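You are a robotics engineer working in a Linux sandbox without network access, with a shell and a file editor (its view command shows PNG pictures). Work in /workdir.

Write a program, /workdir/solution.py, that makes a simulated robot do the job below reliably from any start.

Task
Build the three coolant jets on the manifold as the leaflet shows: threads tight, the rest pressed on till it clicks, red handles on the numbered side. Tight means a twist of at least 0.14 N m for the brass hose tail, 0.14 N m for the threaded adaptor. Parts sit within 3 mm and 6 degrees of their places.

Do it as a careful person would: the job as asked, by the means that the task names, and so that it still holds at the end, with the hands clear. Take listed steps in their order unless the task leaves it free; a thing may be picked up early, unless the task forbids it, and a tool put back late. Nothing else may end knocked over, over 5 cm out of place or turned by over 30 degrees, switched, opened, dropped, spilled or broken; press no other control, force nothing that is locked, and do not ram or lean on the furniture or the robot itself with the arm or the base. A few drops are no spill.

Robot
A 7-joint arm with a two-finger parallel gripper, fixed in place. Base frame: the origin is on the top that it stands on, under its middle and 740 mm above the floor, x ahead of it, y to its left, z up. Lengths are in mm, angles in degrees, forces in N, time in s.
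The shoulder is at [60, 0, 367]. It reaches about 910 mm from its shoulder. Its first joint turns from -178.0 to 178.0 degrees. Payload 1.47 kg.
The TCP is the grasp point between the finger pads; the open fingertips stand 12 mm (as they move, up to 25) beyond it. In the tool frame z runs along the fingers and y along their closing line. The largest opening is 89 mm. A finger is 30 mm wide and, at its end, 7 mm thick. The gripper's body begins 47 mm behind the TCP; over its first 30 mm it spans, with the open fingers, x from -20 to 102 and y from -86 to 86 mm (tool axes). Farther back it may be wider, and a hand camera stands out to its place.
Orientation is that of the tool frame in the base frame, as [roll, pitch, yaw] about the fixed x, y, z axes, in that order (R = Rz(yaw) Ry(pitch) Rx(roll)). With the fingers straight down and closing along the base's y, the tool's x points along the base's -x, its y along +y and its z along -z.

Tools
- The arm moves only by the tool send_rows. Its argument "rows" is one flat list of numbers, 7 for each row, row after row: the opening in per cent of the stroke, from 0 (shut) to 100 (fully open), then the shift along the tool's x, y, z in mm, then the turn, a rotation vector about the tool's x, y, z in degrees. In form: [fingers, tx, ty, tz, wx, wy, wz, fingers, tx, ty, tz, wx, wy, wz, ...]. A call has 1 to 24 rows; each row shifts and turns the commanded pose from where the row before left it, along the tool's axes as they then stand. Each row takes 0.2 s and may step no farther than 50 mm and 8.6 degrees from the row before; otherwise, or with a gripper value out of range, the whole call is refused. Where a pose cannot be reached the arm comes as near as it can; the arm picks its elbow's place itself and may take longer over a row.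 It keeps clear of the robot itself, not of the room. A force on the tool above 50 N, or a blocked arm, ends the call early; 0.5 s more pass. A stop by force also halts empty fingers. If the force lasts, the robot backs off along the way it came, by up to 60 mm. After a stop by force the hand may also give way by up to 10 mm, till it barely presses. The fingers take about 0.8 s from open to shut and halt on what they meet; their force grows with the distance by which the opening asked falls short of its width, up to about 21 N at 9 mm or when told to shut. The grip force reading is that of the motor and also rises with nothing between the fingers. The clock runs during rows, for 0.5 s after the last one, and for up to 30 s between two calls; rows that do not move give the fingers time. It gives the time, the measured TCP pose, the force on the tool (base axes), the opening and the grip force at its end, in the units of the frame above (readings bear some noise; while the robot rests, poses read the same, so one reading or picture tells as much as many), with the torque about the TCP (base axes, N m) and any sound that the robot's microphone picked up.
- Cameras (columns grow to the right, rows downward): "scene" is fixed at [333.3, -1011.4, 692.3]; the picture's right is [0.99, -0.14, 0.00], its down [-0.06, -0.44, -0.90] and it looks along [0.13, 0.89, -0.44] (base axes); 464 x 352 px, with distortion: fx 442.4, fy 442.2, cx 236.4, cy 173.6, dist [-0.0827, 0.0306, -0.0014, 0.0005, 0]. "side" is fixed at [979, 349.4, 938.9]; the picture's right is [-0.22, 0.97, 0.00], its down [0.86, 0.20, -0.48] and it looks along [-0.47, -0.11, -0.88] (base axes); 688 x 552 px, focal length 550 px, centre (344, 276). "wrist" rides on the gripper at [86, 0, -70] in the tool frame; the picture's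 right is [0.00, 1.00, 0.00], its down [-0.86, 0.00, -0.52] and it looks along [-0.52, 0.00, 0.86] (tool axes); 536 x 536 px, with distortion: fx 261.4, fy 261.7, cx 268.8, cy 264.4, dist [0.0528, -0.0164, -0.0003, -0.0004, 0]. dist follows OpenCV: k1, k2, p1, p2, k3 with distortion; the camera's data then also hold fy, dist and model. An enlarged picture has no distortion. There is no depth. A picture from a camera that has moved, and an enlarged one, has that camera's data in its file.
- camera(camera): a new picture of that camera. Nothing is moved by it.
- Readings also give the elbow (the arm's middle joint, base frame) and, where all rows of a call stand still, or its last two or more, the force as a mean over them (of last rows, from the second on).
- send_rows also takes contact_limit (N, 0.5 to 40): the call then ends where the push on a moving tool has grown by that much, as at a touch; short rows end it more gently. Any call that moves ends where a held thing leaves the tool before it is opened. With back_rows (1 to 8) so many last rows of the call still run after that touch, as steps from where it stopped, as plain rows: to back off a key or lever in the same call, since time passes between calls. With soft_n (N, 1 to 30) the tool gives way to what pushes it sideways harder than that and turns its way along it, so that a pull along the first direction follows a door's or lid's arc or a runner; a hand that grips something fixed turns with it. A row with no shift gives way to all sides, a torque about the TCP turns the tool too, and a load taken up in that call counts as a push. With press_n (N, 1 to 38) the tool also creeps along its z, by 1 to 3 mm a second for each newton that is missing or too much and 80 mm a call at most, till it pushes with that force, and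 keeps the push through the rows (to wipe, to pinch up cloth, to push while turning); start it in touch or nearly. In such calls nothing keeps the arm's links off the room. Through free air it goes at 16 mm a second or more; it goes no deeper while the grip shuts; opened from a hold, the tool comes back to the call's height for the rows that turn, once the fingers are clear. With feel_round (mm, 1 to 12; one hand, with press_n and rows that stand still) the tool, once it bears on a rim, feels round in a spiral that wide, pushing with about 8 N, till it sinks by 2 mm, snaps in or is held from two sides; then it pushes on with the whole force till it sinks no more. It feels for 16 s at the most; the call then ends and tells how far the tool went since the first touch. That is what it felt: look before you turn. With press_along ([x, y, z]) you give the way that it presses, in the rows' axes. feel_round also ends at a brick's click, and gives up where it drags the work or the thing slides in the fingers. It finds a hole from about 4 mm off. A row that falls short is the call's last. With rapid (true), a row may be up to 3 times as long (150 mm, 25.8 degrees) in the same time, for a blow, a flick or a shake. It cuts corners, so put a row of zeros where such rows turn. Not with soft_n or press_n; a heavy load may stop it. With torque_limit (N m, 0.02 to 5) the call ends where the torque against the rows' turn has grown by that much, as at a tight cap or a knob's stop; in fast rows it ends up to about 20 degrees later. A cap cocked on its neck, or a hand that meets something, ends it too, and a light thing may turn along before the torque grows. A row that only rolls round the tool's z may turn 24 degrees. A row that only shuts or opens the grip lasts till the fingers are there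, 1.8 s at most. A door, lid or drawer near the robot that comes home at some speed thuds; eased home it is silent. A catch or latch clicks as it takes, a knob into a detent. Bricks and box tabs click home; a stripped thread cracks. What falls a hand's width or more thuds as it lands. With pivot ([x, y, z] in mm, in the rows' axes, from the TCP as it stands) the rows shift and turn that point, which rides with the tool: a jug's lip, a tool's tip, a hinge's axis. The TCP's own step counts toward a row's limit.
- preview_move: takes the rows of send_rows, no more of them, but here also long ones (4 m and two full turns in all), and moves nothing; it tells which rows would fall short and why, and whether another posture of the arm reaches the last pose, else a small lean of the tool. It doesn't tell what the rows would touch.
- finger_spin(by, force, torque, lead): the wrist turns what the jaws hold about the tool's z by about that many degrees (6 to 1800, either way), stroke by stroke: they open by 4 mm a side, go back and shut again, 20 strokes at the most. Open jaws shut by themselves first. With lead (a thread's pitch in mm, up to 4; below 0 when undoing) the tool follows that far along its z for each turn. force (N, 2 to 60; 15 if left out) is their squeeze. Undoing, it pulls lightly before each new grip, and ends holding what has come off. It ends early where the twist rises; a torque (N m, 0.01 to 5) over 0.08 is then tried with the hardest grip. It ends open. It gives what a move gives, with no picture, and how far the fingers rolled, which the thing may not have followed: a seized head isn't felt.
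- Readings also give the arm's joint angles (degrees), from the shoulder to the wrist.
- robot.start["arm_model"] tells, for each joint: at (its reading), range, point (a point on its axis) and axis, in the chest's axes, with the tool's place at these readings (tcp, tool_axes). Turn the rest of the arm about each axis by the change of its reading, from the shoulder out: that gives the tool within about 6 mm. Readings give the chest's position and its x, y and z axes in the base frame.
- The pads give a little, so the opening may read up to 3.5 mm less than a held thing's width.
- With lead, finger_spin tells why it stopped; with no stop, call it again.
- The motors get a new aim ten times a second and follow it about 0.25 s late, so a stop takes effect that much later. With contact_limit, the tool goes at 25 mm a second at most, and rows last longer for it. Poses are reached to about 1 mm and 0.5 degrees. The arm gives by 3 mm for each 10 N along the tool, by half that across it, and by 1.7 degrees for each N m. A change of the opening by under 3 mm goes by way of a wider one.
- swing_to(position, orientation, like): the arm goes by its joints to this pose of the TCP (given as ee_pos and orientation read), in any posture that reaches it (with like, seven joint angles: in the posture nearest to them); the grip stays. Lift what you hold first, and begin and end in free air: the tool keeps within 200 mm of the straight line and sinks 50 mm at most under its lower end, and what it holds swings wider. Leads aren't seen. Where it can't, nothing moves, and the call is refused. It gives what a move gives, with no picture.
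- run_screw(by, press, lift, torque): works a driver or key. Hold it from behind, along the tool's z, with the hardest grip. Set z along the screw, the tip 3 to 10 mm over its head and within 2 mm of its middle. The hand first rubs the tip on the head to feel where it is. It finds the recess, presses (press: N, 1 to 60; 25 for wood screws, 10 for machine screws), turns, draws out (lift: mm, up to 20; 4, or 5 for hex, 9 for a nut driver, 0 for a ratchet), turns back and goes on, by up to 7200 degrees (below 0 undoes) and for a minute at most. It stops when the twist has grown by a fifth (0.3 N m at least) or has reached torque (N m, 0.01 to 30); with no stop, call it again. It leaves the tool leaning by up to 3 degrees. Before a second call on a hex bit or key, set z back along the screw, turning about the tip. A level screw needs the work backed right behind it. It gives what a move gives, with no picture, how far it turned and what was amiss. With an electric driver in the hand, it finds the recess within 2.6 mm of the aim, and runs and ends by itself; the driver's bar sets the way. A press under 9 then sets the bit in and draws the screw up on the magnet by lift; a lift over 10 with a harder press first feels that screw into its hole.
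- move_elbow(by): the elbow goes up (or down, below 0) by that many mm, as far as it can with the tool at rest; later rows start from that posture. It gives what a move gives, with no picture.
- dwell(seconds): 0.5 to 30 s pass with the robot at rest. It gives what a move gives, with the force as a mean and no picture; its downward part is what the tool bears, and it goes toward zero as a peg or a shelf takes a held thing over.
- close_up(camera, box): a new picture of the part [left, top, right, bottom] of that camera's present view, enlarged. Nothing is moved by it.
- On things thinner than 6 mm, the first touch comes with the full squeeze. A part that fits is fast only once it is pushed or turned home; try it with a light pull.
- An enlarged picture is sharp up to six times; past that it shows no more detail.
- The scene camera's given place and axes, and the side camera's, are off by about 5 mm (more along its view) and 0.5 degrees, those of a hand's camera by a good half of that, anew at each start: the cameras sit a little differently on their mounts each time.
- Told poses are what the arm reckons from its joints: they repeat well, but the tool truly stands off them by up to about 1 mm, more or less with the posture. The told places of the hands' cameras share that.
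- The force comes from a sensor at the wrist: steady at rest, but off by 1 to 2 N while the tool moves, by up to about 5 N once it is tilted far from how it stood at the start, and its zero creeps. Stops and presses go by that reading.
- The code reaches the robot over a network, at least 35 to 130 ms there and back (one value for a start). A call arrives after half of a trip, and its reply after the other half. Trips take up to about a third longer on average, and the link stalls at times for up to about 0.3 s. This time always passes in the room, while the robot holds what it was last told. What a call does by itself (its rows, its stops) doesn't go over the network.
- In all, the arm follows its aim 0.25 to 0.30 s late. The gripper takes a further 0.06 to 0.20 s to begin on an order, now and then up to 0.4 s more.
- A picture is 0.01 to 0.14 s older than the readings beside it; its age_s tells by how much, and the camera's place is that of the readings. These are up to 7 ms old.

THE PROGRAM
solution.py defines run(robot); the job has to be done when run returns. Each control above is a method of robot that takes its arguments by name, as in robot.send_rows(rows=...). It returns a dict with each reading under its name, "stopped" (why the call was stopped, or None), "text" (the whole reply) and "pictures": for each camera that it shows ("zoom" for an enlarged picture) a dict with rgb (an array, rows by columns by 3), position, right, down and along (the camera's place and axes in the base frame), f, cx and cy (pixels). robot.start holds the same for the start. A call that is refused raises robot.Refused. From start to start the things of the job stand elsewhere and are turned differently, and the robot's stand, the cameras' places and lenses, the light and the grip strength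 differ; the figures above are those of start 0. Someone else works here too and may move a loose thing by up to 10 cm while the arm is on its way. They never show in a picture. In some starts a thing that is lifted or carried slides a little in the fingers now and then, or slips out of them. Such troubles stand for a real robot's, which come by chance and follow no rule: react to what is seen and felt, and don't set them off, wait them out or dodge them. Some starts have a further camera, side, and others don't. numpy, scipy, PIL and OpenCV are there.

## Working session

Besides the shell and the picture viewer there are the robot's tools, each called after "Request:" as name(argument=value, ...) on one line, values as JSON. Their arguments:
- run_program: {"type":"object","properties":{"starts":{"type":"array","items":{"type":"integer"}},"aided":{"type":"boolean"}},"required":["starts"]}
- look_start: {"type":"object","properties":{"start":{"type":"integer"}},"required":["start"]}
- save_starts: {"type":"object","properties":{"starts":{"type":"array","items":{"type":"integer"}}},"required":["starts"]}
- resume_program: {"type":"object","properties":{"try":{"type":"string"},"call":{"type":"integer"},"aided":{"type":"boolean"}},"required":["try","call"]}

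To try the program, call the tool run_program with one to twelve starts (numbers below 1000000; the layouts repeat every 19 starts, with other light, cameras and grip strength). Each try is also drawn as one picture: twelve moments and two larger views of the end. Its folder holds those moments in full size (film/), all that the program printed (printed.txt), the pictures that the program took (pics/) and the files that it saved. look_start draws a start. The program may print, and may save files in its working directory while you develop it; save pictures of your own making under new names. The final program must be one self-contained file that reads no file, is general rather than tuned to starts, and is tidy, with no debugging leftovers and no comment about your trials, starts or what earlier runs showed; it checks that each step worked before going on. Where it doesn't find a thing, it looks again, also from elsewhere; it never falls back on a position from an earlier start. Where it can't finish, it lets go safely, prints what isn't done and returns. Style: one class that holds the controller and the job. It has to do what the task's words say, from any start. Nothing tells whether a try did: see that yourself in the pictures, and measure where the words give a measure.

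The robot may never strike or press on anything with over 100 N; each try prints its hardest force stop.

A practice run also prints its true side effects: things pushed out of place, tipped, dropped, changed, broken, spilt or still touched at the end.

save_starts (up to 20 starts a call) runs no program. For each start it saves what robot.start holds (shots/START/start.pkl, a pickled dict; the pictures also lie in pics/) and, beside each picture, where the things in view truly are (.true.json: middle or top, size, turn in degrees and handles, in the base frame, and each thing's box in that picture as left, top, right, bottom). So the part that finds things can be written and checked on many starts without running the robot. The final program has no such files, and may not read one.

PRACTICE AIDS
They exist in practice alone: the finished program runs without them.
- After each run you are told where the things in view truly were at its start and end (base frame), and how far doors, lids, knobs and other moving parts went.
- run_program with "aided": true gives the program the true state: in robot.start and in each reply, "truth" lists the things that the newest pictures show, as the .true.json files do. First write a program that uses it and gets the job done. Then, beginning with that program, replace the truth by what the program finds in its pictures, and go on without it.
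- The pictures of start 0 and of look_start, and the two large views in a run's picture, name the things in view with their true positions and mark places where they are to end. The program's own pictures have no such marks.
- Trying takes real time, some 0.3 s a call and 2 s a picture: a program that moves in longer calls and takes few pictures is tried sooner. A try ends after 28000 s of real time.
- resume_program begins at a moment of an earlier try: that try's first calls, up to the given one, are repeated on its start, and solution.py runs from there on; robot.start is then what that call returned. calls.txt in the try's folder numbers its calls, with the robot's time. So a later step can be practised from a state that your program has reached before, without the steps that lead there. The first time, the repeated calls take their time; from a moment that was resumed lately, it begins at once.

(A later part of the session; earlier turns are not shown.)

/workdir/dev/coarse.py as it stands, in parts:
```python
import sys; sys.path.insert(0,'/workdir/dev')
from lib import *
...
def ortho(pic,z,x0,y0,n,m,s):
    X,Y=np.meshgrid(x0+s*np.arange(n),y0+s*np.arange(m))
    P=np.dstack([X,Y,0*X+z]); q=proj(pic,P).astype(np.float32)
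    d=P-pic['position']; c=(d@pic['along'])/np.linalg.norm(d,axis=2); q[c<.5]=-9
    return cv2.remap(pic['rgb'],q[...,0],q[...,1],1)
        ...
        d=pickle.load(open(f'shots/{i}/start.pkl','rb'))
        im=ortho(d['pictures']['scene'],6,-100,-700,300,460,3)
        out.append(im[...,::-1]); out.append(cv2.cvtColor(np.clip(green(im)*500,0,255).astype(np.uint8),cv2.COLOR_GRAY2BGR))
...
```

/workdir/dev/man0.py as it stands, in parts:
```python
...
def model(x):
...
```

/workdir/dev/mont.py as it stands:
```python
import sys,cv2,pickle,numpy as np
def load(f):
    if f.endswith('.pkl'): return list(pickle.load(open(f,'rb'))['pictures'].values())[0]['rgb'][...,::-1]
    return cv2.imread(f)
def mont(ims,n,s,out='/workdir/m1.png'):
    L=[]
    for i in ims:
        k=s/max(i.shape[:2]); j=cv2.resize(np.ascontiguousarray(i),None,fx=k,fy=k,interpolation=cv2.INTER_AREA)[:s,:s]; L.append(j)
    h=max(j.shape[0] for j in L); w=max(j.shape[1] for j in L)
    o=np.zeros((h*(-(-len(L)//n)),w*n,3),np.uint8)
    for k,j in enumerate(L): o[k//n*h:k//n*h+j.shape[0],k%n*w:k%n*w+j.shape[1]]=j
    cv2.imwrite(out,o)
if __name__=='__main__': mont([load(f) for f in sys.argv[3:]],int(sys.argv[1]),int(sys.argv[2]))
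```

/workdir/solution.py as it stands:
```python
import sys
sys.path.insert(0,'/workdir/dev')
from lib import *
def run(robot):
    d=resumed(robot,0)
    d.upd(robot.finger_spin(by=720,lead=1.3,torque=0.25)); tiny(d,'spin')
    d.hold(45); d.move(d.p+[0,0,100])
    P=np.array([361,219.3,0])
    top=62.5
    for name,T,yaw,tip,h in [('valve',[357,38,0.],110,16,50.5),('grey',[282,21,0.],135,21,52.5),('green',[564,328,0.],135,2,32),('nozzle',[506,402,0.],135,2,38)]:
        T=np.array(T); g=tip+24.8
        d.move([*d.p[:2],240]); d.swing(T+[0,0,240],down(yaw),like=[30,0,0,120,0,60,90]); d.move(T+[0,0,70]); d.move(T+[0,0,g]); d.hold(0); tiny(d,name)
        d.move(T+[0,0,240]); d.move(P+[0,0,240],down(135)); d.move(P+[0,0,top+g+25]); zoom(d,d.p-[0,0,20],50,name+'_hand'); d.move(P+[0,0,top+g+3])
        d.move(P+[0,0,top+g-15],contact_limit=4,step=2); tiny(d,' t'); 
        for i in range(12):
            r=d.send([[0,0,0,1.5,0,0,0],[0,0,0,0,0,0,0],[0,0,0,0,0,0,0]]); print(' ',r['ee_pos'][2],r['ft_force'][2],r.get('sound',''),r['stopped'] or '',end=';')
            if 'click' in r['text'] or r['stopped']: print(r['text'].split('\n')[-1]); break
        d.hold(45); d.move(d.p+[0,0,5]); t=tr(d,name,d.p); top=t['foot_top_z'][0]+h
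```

```bash
cd /workdir
python3 - <<'EOF'
import sys; sys.path.insert(0,'/workdir/dev')
from coarse import *
out=[]
for i,c in [(0,'side'),(4,'side'),(11,'side'),(2,'scene'),(13,'side'),(13,'scene'),(12,'side'),(17,'side')]:
    d=pickle.load(open(f'/workdir/shots/{i}/start.pkl','rb'))
    im=ortho(d['pictures'][c],100,-300,-300,400,400,1.5)[...,::-1]; im=(255*(im/255.)**.6).astype(np.uint8); o=im.copy()
    for k in range(-300,300,50):
        j=int((k+300)/1.5); cv2.line(o,(j,0),(j,999),(255,255,0));cv2.line(o,(0,j),(999,j),(255,255,0))
        for z in(o,im): cv2.putText(z,str(k),(j,10),0,.33,(0,0,255));cv2.putText(z,str(k),(0,j),0,.33,(0,0,255))
    for t in json.load(open(f'/workdir/shots/{i}/pics/000_{c}.true.json'))['things']:
        for z in(o,im): cv2.circle(z,(int((t['centre'][0]+300)/1.5),int((t['centre'][1]+300)/1.5)),8,(255,0,255))
    out.append(cv2.addWeighted(im,.75,o,.25,0))
mont(out,4,400)
for i in range(19):
    th={}
    for c in ['scene','side','wrist']:
        for t in json.load(open(f'/workdir/shots/{i}/pics/000_{c}.true.json'))['things']: th[tuple(t['centre'])]=t['name'][:9]
    print(i,[(n,int(k[0]),int(k[1])) for k,n in th.items() if np.hypot(k[0]-60,k[1])<200],[(n,int(np.hypot(k[0]-60,k[1]))) for k,n in th.items() if np.hypot(k[0]-60,k[1])>700])
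EOF
```

```text
0 [('threaded ', 224, -17), ('coolant v', 243, 76), ('long grey', 164, -104)] [('threaded ', 785), ('short gre', 735), ('yellow no', 746)]
1 [] [('threaded ', 723), ('yellow no', 731)]
2 [('coolant v', 174, -155)] [('short gre', 717)]
3 [] [('yellow no', 729), ('yellow no', 758)]
4 [('threaded ', 231, -80), ('threaded ', 124, -163), ('coolant v', -6, -182)] []
5 [] [('threaded ', 716), ('short gre', 815), ('short gre', 733), ('yellow no', 723)]
6 [('coolant v', 137, -143)] [('short gre', 813), ('yellow no', 777)]
7 [('coolant v', 226, 97)] [('threaded ', 760), ('short gre', 779), ('yellow no', 747)]
8 [] [('short gre', 751), ('yellow no', 746), ('yellow no', 796)]
9 [('long grey', 175, -100)] [('short gre', 700)]
10 [] [('threaded ', 727), ('short gre', 741), ('yellow no', 787), ('yellow no', 782)]
11 [('coolant v', 60, -142), ('long grey', 237, -57)] [('threaded ', 758), ('yellow no', 818)]
12 [('threaded ', 246, 35), ('coolant v', 157, 109), ('long grey', 150, -140), ('long grey', 216, -62)] [('short gre', 764)]
13 [('short gre', 169, -56), ('yellow no', 153, 45), ('yellow no', 236, -21)] [('coolant v', 767)]
14 [] [('short gre', 734), ('short gre', 706), ('yellow no', 722)]
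15 [('long grey', 184, -111)] [('yellow no', 812), ('yellow no', 760)]
16 [] [('short gre', 736), ('yellow no', 778), ('yellow no', 759)]
17 [('coolant v', 207, -91), ('coolant v', 190, 120), ('long grey', 215, 16), ('long grey', 129, -174)] [('short gre', 737), ('short gre', 761)]
18 [('coolant v', 210, 107), ('long grey', 201, 0)] [('threaded ', 830), ('short gre', 812)]
```

View /workdir/m1.png

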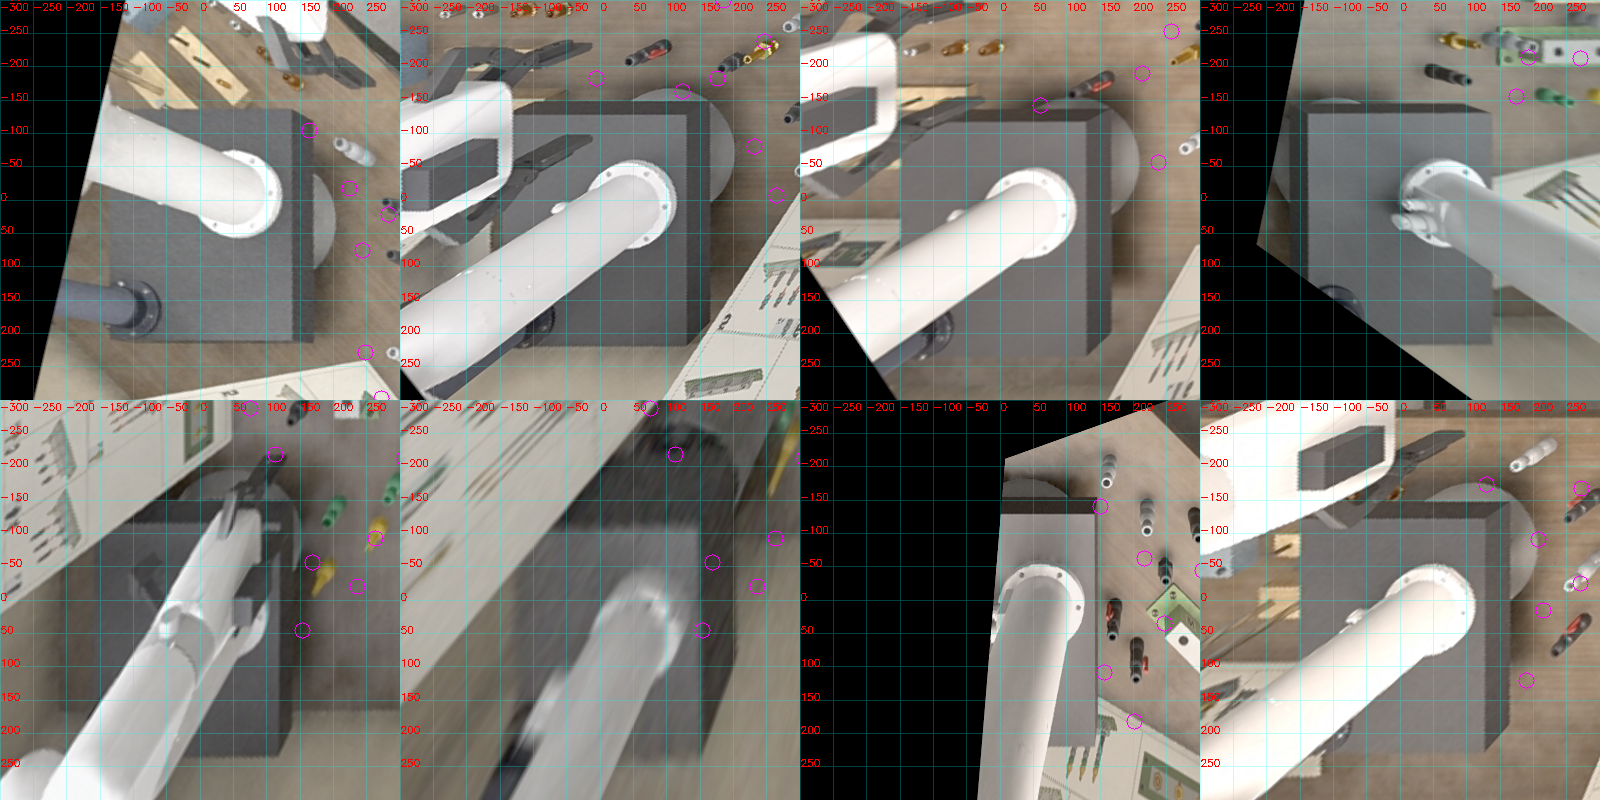

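```bash
cd /workdir
mkdir -p dev/src; cat > dev/src/10_head.py <<'EOF'
"""Builds three coolant jets on a manifold. Lengths are in mm, angles in degrees.

A tool pose is (x, y, z, yaw, tilt): the closing line stays level, the hand camera looks toward
yaw, and a positive tilt raises the camera's side of the hand. A thing's pose is the place of its
foot and a rotation whose z runs from the foot to the top.
"""
from types import SimpleNamespace as Record

import cv2
import numpy as np
from scipy.optimize import least_squares
from scipy.spatial.transform import Rotation

UP = np.array([0.0, 0.0, 1.0])
FINGERS_DOWN = np.diag([-1.0, 1.0, -1.0])
STROKE = 89.0
FINGERTIP = 24.8
PORT_PITCH = 70.0
BLOCK_TOP = 36.0
PLATE_TOP = 6.0
STRIP_TOP = 12.0


# Geometry

def turn(axis, angle):
    """Rotation matrices about a coordinate axis (0, 1 or 2) for one angle or an array of them."""
    angle = np.radians(angle)
    i, j = (axis + 1) % 3, (axis + 2) % 3
    matrix = np.zeros(np.shape(angle) + (3, 3))
    matrix[..., axis, axis] = 1
    matrix[..., i, i] = matrix[..., j, j] = np.cos(angle)
    matrix[..., j, i] = np.sin(angle)
    matrix[..., i, j] = -np.sin(angle)
    return matrix


def rotvec(vector):
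    return Rotation.from_rotvec(vector, degrees=True).as_matrix()


def wrap(angle, period=360.0):
    return (angle + period / 2) % period - period / 2


def heading(vector):
    return np.degrees(np.arctan2(vector[..., 1], vector[..., 0]))


def level(angle):
    """The level unit vector with this heading."""
    return turn(2, angle)[..., 0]


def length(vector):
    return np.linalg.norm(vector, axis=-1)


def unit(vector):
    return vector / np.maximum(length(vector), 1e-9)[..., None]


def tool_axes(pose):
    pose = np.asarray(pose, float)
    return turn(2, pose[..., 3]) @ FINGERS_DOWN @ turn(1, pose[..., 4])


def raised(pose, by):
    return pose + np.array([0, 0, by, 0, 0])

EOF
cat > dev/src/20_shapes.py <<'EOF'

# Shapes: a turned profile of (z, radius), prisms of (corners, z from, z to), rings of (x, z, radius)

def ball(centre):
    return [(centre + z, np.sqrt(9.75 ** 2 - z * z)) for z in (-6.5, -4.6, -2.4, 0, 2, 3.8, 5.3)]


def socket(z):
    return [(z, 12.2), (z + 1.5, 12.75), (z + 9, 12.75), (z + 13, 11.3), (z + 17.7, 7.3)]


def oblong(half_x, half_y, y=0.0):
    return np.array([[half_x, y - half_y], [half_x, y + half_y], [-half_x, y + half_y], [-half_x, y - half_y]])


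def shape(profile=(), prisms=(), rings=(), **facts):
    profile = np.array(profile, float).reshape(-1, 2)
    return Record(profile=profile, prisms=prisms, rings=rings, **facts)


def part_shape(name, colour, profile, bore, prisms=(), **facts):
    height, rim = profile[-1]
    return shape(profile, prisms, [(0, height, rim), (0, height, bore)], name=name, colour=colour,
                 height=height, **facts)


HEXAGON = level(30.0 + 60 * np.arange(6))[:, :2] * 12.5 / np.cos(np.pi / 6)
THREAD = [(0, 7.3), (1, 7.8), (10, 7.8)]
BARBS = [(20, 5.6), (24.9, 5.6), (25, 6.6), (32, 5.6), (32.1, 6.6), (39.3, 5.6), (39.4, 6.6), (46.5, 5.6)]

TAIL = part_shape("brass hose tail", "yellow", THREAD + BARBS, 4.3, [(HEXAGON, 10, 20)], symmetry=60)
ADAPTOR = part_shape("threaded adaptor", "black", THREAD + [(21, 7.3)] + ball(31.2), 6,
                     [(HEXAGON, 10, 21)], symmetry=60)
VALVE = part_shape("coolant valve", "black",
                   socket(0)[:-1] + [(14, 11.4), (32.5, 11.4), (34.5, 9.8), (34.6, 7.3)] + ball(45.2), 6,
                   [(oblong(2.5, 3.6, -16.9), 14.5, 35.5)], symmetry=360)
GREY = part_shape("long grey hose piece", "grey",
                  socket(0) + [(20.4, 8.5)] + socket(20.5) + ball(47.2), 6, symmetry=0)
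GREEN = part_shape("short green hose piece", "green", socket(0) + ball(26.7), 6, symmetry=0)
NOZZLE = part_shape("yellow nozzle", "yellow", socket(0) + [(38, 4.2)], 2.9, symmetry=0)

MANIFOLD = shape(prisms=[(oblong(159.5, 34.2), 0, PLATE_TOP), (oblong(129.5, 18.7), PLATE_TOP, BLOCK_TOP)],
                 rings=[(PORT_PITCH * (i - 1.5), BLOCK_TOP, 9.0) for i in range(4)])
STRIP = shape(prisms=[(oblong(117, 21), 0, STRIP_TOP)],
              rings=[(60 * (i - 1.5), STRIP_TOP, 9.0) for i in range(4)])


def inside(form, points):
    """Which points, in the shape's own frame, lie within it."""
    z = points[..., 2]
    hit = np.zeros(z.shape, bool)
    if len(form.profile):
        radius = np.interp(z, *form.profile.T, left=0, right=0)
        hit |= length(points[..., :2]) < radius - 0.15
    for corners, low, high in form.prisms:
        sides = unit(np.roll(corners, -1, 0) - corners)
        normals = np.c_[sides[:, 1], -sides[:, 0]]
        within = (points[..., :2] @ normals.T < (corners * normals).sum(1) - 0.15).all(-1)
        hit |= within & (z > low + 0.15) & (z < high - 0.15)
    return hit


def outline(form, eye, spacing):
    """Points and tangents of the edges that show from eye, all in the shape's own frame."""
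    points, tangents = [], []

    def circle(x, z, radius):
        way = level(np.linspace(0, 360, max(16, int(2 * np.pi * radius / min(spacing, 2))), endpoint=False))
        return way * radius + [x, 0, z], np.cross(UP, way) * 2 * np.pi * radius / len(way), way

    def line(a, b):
        count = max(1, int(round(length(b - a) / spacing)))
        points.append(a + np.outer((np.arange(count) + 0.5) / count, b - a))
        tangents.append(np.tile((b - a) / count, (count, 1)))

    for x, z, radius in form.rings:
        if eye[2] > z:
            rim, along, _ = circle(x, z, radius)
            points.append(rim)
            tangents.append(along)
    if len(form.profile):
        steps = np.diff(np.vstack([[0, 0], form.profile, [form.height, 0]]), axis=0)
        for i, (z, radius) in enumerate(form.profile):
            (dz0, dr0), (dz1, dr1) = steps[i], steps[i + 1]
            if dr0 * dz1 > dr1 * dz0 and not (dz1 == 0 and eye[2] > z):
                rim, along, way = circle(0, z, radius)
                below = ((way * dz0 - UP * dr0) * (eye - rim)).sum(1) > 0
                above = ((way * dz1 - UP * dr1) * (eye - rim)).sum(1) > 0
                keep = (below != above) | (below & above & (i == 0))
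                points.append(rim[keep])
                tangents.append(along[keep])
            if dz1 > 0.5:
                cosine = (radius - dr1 / dz1 * (z - eye[2])) / max(length(eye[:2]), 1e-6)
                for side in (1, -1) if abs(cosine) < 1 else ():
                    way = level(heading(eye) + side * np.degrees(np.arccos(cosine)))
                    line(way * radius + UP * z, way * (radius + dr1) + UP * (z + dz1))
    for corners, low, high in form.prisms:
        corners = np.c_[corners, np.zeros(len(corners))]
        following = np.roll(corners, -1, 0)
        facing = (np.cross(following - corners, UP) * (eye - corners)).sum(1) > 0
        for i, (a, b) in enumerate(zip(corners, following)):
            if facing[i] or eye[2] > high:
                line(a + UP * high, b + UP * high)
            if facing[i] or eye[2] < low:
                line(a + UP * low, b + UP * low)
            if facing[i] != facing[i - 1]:
                line(a + UP * low, a + UP * high)
    points, tangents = np.vstack(points), np.vstack(tangents)
    rays = points[:, None] + unit(eye - points)[:, None] * np.arange(0.8, 50, 1.5)[:, None]
    shown = ~inside(form, rays).any(1)
    return points[shown], tangents[shown]

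EOF
cat > dev/src/30_vision.py <<'EOF'

# Pictures

def make_view(picture):
    axes = np.array([picture["right"], picture["down"], picture["along"]], float).T
    return Record(rgb=np.asarray(picture["rgb"]), eye=np.array(picture["position"], float), axes=axes,
                  focal=np.array([picture["f"], picture.get("fy", picture["f"])], float),
                  centre=np.array([picture["cx"], picture["cy"]], float), dist=picture.get("dist"),
                  free=None, cache={})


def project(view, points):
    local = (points - view.eye) @ view.axes
    flat = local[..., :2] / np.maximum(local[..., 2:], 1e-3)
    if view.dist is not None:
        k1, k2, p1, p2 = view.dist[:4]
        x, y = np.moveaxis(np.clip(flat, -1.8, 1.8), -1, 0)
        r2 = x * x + y * y
        gain = 1 + k1 * r2 + k2 * r2 * r2
        flat = np.stack([x * gain + 2 * p1 * x * y + p2 * (r2 + 2 * x * x),
                         y * gain + 2 * p2 * x * y + p1 * (r2 + 2 * y * y)], -1)
    return np.clip(flat * view.focal + view.centre, -2e4, 2e4)


def on_plane(view, pixels, z):
    """Where these pixels of an undistorted view meet the level plane at height z."""
    flat = (np.asarray(pixels, float) - view.centre) / view.focal
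    rays = np.concatenate([flat, np.ones_like(flat[..., :1])], -1) @ view.axes.T
    return view.eye + rays * ((z - view.eye[2]) / np.minimum(rays[..., 2:], -0.02))


def scale_at(view, point):
    """Pixels per mm."""
    return view.focal[0] / max((point - view.eye) @ view.axes[:, 2], 1.0)


def sample(image, pixels):
    grid = pixels.astype(np.float32).reshape(len(pixels), -1, 2)
    values = cv2.remap(image, grid[..., 0], grid[..., 1], cv2.INTER_LINEAR)
    return values.reshape(pixels.shape[:-1] + image.shape[2:])


def in_sight(view, pixels):
    free = np.ones(view.rgb.shape[:2], np.float32) if view.free is None else view.free
    return sample(free, pixels) > 0.99


def tone(rgb):
    return np.log(rgb.astype(np.float32) + 12)


def greenness(rgb):
    tones = tone(rgb)
    return tones[..., 1] - 0.7 * tones[..., 0] - 0.3 * tones[..., 2]


def gradients(view, blur):
    """Colour gradients, and a field of doubled edge directions that saturates above the grain."""
    blur = float(np.clip(round(blur * 2) / 2, 0.7, 4))
    if blur not in view.cache:
        smooth = cv2.GaussianBlur(tone(view.rgb), (0, 0), blur)
        gx, gy = cv2.Sobel(smooth, -1, 1, 0), cv2.Sobel(smooth, -1, 0, 1)
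        xx, yy, xy = (gx * gx).sum(2), (gy * gy).sum(2), (gx * gy).sum(2)
        floor = 8 * np.median(xx + yy) + 0.004 / blur ** 2
        field = np.dstack([xx - yy, 2 * xy]) / (xx + yy + floor)[..., None]
        if view.free is not None:
            field *= view.free[..., None]
        view.cache[blur] = Record(gx=gx, gy=gy, floor=floor, field=field.astype(np.float32))
    return view.cache[blur]


def contour(view, form, foot, axes, spacing=1.2):
    """A shape's edges in a view: own points, pixels, normals, and weights that add up to 1."""
    points, tangents = outline(form, (view.eye - foot) @ axes, spacing)
    pixels = project(view, points @ axes.T + foot)
    along = project(view, (points + 0.1 * tangents) @ axes.T + foot) - pixels
    normals = unit(along)[:, ::-1] * [1, -1]
    return Record(points=points, pixels=pixels, normals=normals, weights=length(along) / length(along).sum(),
                  doubled=np.c_[normals[:, 0] ** 2 - normals[:, 1] ** 2, 2 * normals.prod(1)])


def match(view, edges, blur, reach):
    """The shift in pixels at which a contour lies best on the picture's edges, and its score."""
    field = gradients(view, blur).field
    step = max(1.0, blur * 0.8)
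    offsets = np.arange(-int(reach / step), int(reach / step) + 1) * step
    shifts = np.stack(np.meshgrid(offsets, offsets), -1).reshape(-1, 2)
    shifts = shifts[length(shifts) <= reach + 1e-6]
    values = sample(field, shifts[:, None] + edges.pixels)
    scores = values.reshape(len(shifts), -1) @ (edges.doubled * edges.weights[:, None]).ravel().astype(np.float32)
    return shifts[scores.argmax()], float(scores.max())


def agreement(view, edges, blur):
    """How well the unhidden part of a contour lies on edges (at most 1)."""
    weights = edges.weights * in_sight(view, edges.pixels)
    values = (sample(gradients(view, blur).field, edges.pixels) * edges.doubled).sum(1)
    return float(values @ weights / max(weights.sum(), 0.6))


def nearest_edges(view, edges, blur, reach):
    """For each contour point the picture's edge next to it, and a weight for how clear that is."""
    grads = gradients(view, blur)
    offsets = np.linspace(-reach, reach, 25)
    pixels = edges.pixels[:, None] + offsets[:, None] * edges.normals[:, None]
    across = length(sample(grads.gx, pixels) * edges.normals[:, None, :1]
                    + sample(grads.gy, pixels) * edges.normals[:, None, 1:])
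    peaks = (across[:, 1:-1] >= across[:, :-2]) & (across[:, 1:-1] > across[:, 2:])
    merit = peaks * np.sqrt(across[:, 1:-1]) * np.exp(-(offsets[1:-1] / reach) ** 2 * 1.5)
    best, rows = merit.argmax(1) + 1, np.arange(len(pixels))
    before, top, after = (across[rows, best + k] for k in (-1, 0, 1))
    fine = np.clip(0.5 * (after - before) / np.maximum(2 * top - before - after, 1e-6), -0.5, 0.5)
    found = pixels[rows, best] + (fine * (offsets[1] - offsets[0]))[:, None] * edges.normals
    clear = np.clip((sample(grads.field, found) * edges.doubled).sum(1), 0, 1)
    return found, clear * edges.weights * peaks.any(1) * in_sight(view, found)


def refine(view, form, foot, axes, shifts, turns, spacing=1.2, reaches=(2.0, 1.2, 0.7, 0.5)):
    """Draws a pose onto the picture's edges, free to shift along and turn about the given directions."""
    pivot = UP * getattr(form, "height", 0) / 2
    scale = scale_at(view, foot + axes @ pivot)
    blur = 0.2 * scale
    shifts, turns = np.reshape(shifts, (-1, 3)), np.reshape(turns, (-1, 3))
    for reach in reaches:
        edges = contour(view, form, foot, axes, spacing)
        reach = max(reach * scale, 1.5 + reach)
        found, weights = nearest_edges(view, edges, blur, reach)
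        middle = foot + axes @ pivot
        arms = (edges.points - pivot) @ axes.T
        moves = [np.tile(way, (len(arms), 1)) for way in shifts] + [np.cross(way, arms) / 12 for way in turns]
        slopes = np.stack([((project(view, middle + arms + 0.1 * move) - edges.pixels) * edges.normals).sum(1)
                           for move in moves], 1) * 10
        errors = ((found - edges.pixels) * edges.normals).sum(1)
        change = np.zeros(len(moves))
        for width in (0.6, 0.4, 0.25, 0.25):
            robust = weights / (1 + ((errors - slopes @ change) / (width * reach)) ** 2)
            normal = slopes.T @ (slopes * robust[:, None]) + np.eye(len(moves)) * 1e-4 * scale ** 2
            change = np.linalg.solve(normal, slopes.T @ (robust * errors))
        axes = rotvec(np.degrees(change[len(shifts):] @ turns / 12)) @ axes
        foot = middle + change[:len(shifts)] @ shifts - axes @ pivot
    score = agreement(view, contour(view, form, foot, axes, spacing), blur)
    return Record(form=form, foot=foot, axes=axes, score=score)


def seek(view, form, poses, reach, spacing=1.5, grain=0.5, keep=1):
    """Slides each pose over the level plane to where it matches best; gives the best few."""
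    results = []
    for foot, axes in poses:
        middle = foot + axes[:, 2] * getattr(form, "height", 0) / 2
        scale = scale_at(view, middle)
        shift, score = match(view, contour(view, form, foot, axes, spacing), grain * scale, reach * scale)
        moved = on_plane(view, project(view, middle) + shift, middle[2]) - middle
        results.append(Record(form=form, foot=foot + moved, axes=axes, score=score))
    return sorted(results, key=lambda fit: -fit.score)[:keep]


def green_bars(view, shoulder):
    """Places within reach where a view shows a green bar like the manifold's plate: (score, middle, yaw)."""
    cell = 4.0
    steps = np.arange(-210, 210) * cell
    grid = np.dstack([*np.meshgrid(steps + shoulder[0], steps + shoulder[1]), np.full((420, 420), PLATE_TOP)])
    pixels = project(view, grid)
    seen = in_sight(view, pixels) & (unit(grid - view.eye) @ view.axes[:, 2] > 0.5)
    if seen.sum() < 100:
        return []
    green = sample(greenness(view.rgb), pixels)
    green = np.clip(cv2.GaussianBlur((green - np.median(green[seen])) * seen, (0, 0), 1), 0, 0.25)
    window = np.dstack(np.meshgrid(np.arange(-50, 51), np.arange(-50, 51))) * cell
    yaws = np.arange(0, 180, 5.0)
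    scores = []
    for yaw in yaws:
        along, across = np.moveaxis(window @ turn(2, yaw)[:2, :2], -1, 0)
        masks = [(abs(along - at) < 52) & (abs(across) < 32) for at in (-104, 0, 104)]
        masks.append((abs(along) < 195) & (abs(across) < 80) & ((abs(across) > 48) | (abs(along) > 170)))
        *thirds, around = [cv2.filter2D(green, -1, (mask / mask.sum()).astype(np.float32)) for mask in masks]
        scores.append((np.min(thirds, 0) + np.mean(thirds, 0)) / 2 - around)
    best = np.max(scores, 0) * (abs(length(grid[..., :2] - shoulder[:2]) - 460) < 260)
    bars = []
    for _ in range(2):
        i, j = np.unravel_index(best.argmax(), best.shape)
        bars.append((float(best[i, j]), grid[i, j] * [1, 1, 0], yaws[np.argmax([s[i, j] for s in scores])]))
        best[length(grid - grid[i, j]) < 160] = 0
    return bars

EOF
cat > dev/t_outline.py <<'EOF'
import sys; sys.path.insert(0,'/workdir/dev')
exec(''.join(open(f'/workdir/dev/src/{n}').read() for n in ['10_head.py','20_shapes.py','30_vision.py']))
import pickle,time
from mont import mont
def draw(view,fit,im=None,col=(0,255,255)):
    im=(255*(view.rgb[...,::-1]/255.)**.7).astype(np.uint8).copy() if im is None else im
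    for q in contour(view,fit.form,fit.foot,fit.axes,1.2 if len(fit.form.profile) else 4).pixels: cv2.circle(im,tuple((q*16).astype(int)),16,col,-1,cv2.LINE_AA,4)
    return im
if __name__=='__main__':
    out=[]
    for f,form,T,yaw in [('005_start0/adaptor',ADAPTOR,[722,423],-60),('005_start0/nozzle',NOZZLE,[671,292],0),('005_start0/green',GREEN,[585,448],0),('005_start0/valve',VALVE,[356,41],20),('005_start0/tail',TAIL,[272,298],-43),('006_start0/grey',GREY,[248,228],0)]:
        v=make_view(pickle.load(open(f'/workdir/runs/{f}.pkl','rb'))['pictures']['zoom']); t=time.time()
        s=seek(v,form,[(np.array([*T,0.]),turn(2,yaw))],10)[0]
        r=refine(v,form,s.foot,s.axes,np.eye(3),[UP] if form.symmetry else [],reaches=(2,1.5,1,.7,.5,.5))
        print(form.name,round(s.score,2),round(r.score,2),r.foot.round(1),heading(r.axes[:,0]).round(1),time.time()-t)
        c=project(v,r.foot+UP*form.height/2).astype(int); out.append(draw(v,r)[max(0,c[1]-220):c[1]+220,c[0]-150:c[0]+150][::-1,::-1])
    mont(out,6,400)
EOF
python3 dev/t_outline.py
```

```text
threaded adaptor 0.77 0.79 [724.6 425.3  -3.2] -60.3 0.08998799324035645
yellow nozzle 0.9 0.95 [674.4 293.2  -3.1] 0.0 0.053511619567871094
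short green hose piece 0.85 0.92 [587.  450.3  -3. ] 0.0 0.05803489685058594
coolant valve 0.76 0.77 [356.4  43.3  -2.2] 22.0 0.0702657699584961
brass hose tail 0.4 0.46 [272.  298.6  -2. ] -43.0 0.06647801399230957
long grey hose piece 0.69 0.78 [247.9 227.8  -3.7] 0.0 0.15490984916687012
```

View /workdir/m1.png

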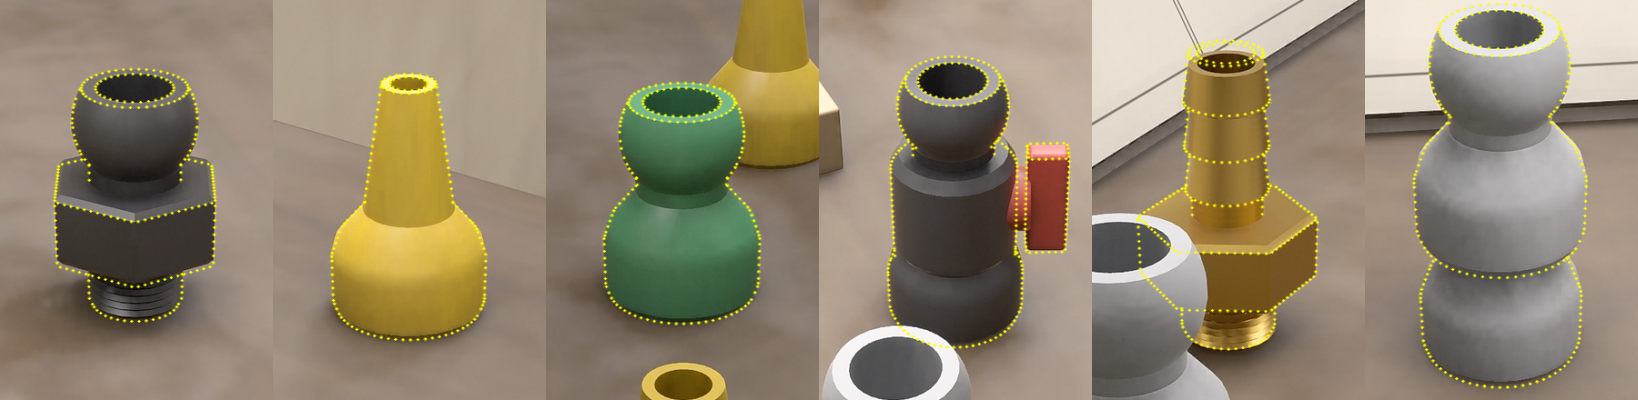

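```bash
cd /workdir; sed -i 's/^BARBS = .*/BARBS = [(21, 5.6), (25.9, 5.6), (26, 6.6), (33, 5.6), (33.1, 6.6), (40, 5.6), (40.1, 6.6), (46.6, 5.6)]/; s/4.3, \[(HEXAGON, 10, 20)\]/4.3, [(HEXAGON, 10, 21)]/' dev/src/20_shapes.py
python3 - <<'EOF'
import sys; sys.path.insert(0,'/workdir/dev')
from t_outline import *
import json
pic=json.load(open('/workdir/runs/002_start0/pics/001_zoom.json')); pic['rgb']=np.zeros((552,688,3),np.uint8); v=make_view(pic)
px=np.array([[85,281],[362,541],[579,288],[220,19]])
def corners(x):
    A=turn(2,x[2])@turn(0,x[3]); return np.array([[-x[4]/2,0,0],[x[4]/2,0,0],[x[4]/2,x[5],0],[-x[4]/2,x[5],0]])@A.T+[x[0],x[1],0]
r=least_squares(lambda x:(project(v,corners(x))-px).ravel(),[270,360,45,60,420,300]); print(r.x.round(1),r.fun.round(1), ((np.array([*r.x[:2],0])-[386.5,244.4,0])@turn(2,44.93)).round())
EOF
cat > dev/src/40_arm.py <<'EOF'

# The arm and what is in its way

def arm_frames(model, joints):
    """Joint points, joint axes, and the tool's place and axes, from the chest, at these angles."""
    axes, shift = np.eye(3), np.zeros(3)
    points, lines = [], []
    for point, line, step in zip(model.points, model.axes, rotvec(model.axes * (joints - model.at)[:, None])):
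        points.append(axes @ point + shift)
        lines.append(axes @ line)
        shift = shift + axes @ (point - step @ point)
        axes = axes @ step
    return np.array(points), np.array(lines), axes @ model.tcp + shift, axes @ model.tool


def follow(model, joints, poses, rounds=3):
    """The joint angles and joint points along poses, by least joint motion; None if out of reach."""
    track = []
    for place, axes in zip(poses[:, :3] - model.chest, tool_axes(poses)):
        for attempt in range(rounds + 1):
            points, lines, tcp, tool = arm_frames(model, joints)
            error = np.r_[(place - tcp) / 300, Rotation.from_matrix(axes @ tool.T).as_rotvec()]
            if length(error) < 0.004:
                break
            if attempt == rounds:
                return None
            jacobian = np.vstack([np.cross(lines, tcp - points).T / 300, lines.T])
            step = jacobian.T @ np.linalg.solve(jacobian @ jacobian.T + 4e-4 * np.eye(6), error)
            joints = joints + np.degrees(step / max(1.0, abs(step).max() / 0.4))
        if (joints < model.limits[:, 0]).any() or (joints > model.limits[:, 1]).any():
            return None
        track.append((joints, points + model.chest))
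    return np.array([joints for joints, _ in track]), np.array([points for _, points in track])


def in_steps(poses, step=45.0, angle=8.0):
    """The poses after the first, with more between them so that no step is longer than given."""
    dense = []
    for start, end in zip(poses[:-1], poses[1:]):
        change = end - start
        count = int(np.ceil(max(length(change[:3]) / step, length(change[3:]) / angle, 1e-6)))
        dense.extend(start + change * (k + 1) / count for k in range(count))
    return np.array(dense)


def hand_boxes(gap):
    """Boxes (low corner, high corner) in the tool frame that enclose the hand at this opening."""
    tip = FINGERTIP - 55 + np.sqrt(55 ** 2 - (gap / 2 - 8.2) ** 2) + 0.2
    boxes = [((-22, -52, -90), (30, 52, -47)), ((-36, -52, -150), (36, 52, -90)),
             ((-58, -19, -127), (-34, 19, -88)), ((70, -15, -108), (106, 15, -60)),
             ((30, -6, -130), (80, 6, -95)), ((-40, -40, -290), (40, 40, -150))]
    for side in (1, -1):
        for half, out, low, high in ((15, 7, -13, 0), (15, 14, -42, -13), (16, 24, -55, -42), (9, 50, -85, -55)):
            inner, outer = sorted((side * gap / 2, side * (gap / 2 + out)))
            boxes.append(((-half, inner, tip + low), (half, outer, tip + high)))
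    return np.array(boxes, float)


def skin(boxes):
    """Points on the faces of boxes, the closer together the nearer a box is to the fingertips."""
    points = []
    for low, high in boxes:
        counts = np.ceil((high - low) / np.interp(high[2], [-150, -40, 0], [30, 14, 8])).astype(int) + 1
        grid = np.stack(np.meshgrid(*map(np.linspace, low, high, counts)), -1).reshape(-1, 3)
        points.append(grid[(np.isclose(grid, low) | np.isclose(grid, high)).any(1)])
    return np.vstack(points)


def solid(centre, half, axes=np.eye(3), radius=0.0, owner=None):
    """A box, widened all round its z by a radius."""
    centre, half = np.array(centre, float), np.array(half, float)
    extent = abs(axes) @ (half + [radius, radius, 0])
    return Record(centre=centre, half=half, axes=axes, radius=radius, owner=owner,
                  low=centre - extent, high=centre + extent)


def solids_of(thing):
    """Solids that enclose a thing."""
    form, solids = thing.form, []
    if len(form.profile):
        half = form.height / 2
        solids.append(solid(thing.foot + thing.axes[:, 2] * half, (0, 0, half), thing.axes,
                            form.profile[:, 1].max(), thing))
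    for corners, low, high in form.prisms:
        first, last = np.r_[corners.min(0), low], np.r_[corners.max(0), high]
        centre, half = thing.foot + thing.axes @ (first + last) / 2, (last - first) / 2
        if len(corners) == 4:
            solids.append(solid(centre, half, thing.axes, 0, thing))
        else:
            solids.append(solid(centre, half * UP, thing.axes, length(corners).max(), thing))
    return solids


def distances(clouds, solids, cap=30.0):
    """The least distance from each cloud of points to each solid, up to a cap."""
    result = np.full((len(clouds), len(solids)), cap)
    low, high = clouds.min(1), clouds.max(1)
    for k, body in enumerate(solids):
        near = ((low < body.high + cap) & (high > body.low - cap)).all(1)
        if near.any():
            local = np.maximum(abs((clouds[near] - body.centre) @ body.axes) - body.half, 0)
            side = np.maximum(np.hypot(local[..., 0], local[..., 1]) - body.radius, 0)
            result[near, k] = np.minimum(np.hypot(side, local[..., 2]).min(1), cap)
    return result


def carried(points, poses):
    """Where points of the tool frame are at each pose."""
    return points @ np.swapaxes(tool_axes(poses), 1, 2) + poses[:, None, :3]


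STAND = [solid((-5, 45, 80), (136, 176, 21)), solid((0, 0, 30), (0, 0, 30), radius=112),
         solid((60, 0, 108), (0, 0, 8), radius=66), solid((60, 0, 265), (0, 0, 165), radius=56),
         solid((-95, 170, 600), (0, 0, 500), radius=45)]

EOF
```

```text
[294.3 393.6  51.4  60.1 421.4 302. ] [ 0.2 -0.3 -0.2  0.2  0.2 -0.2 -0.2  0.3] [ 40. 171.   0.]
```

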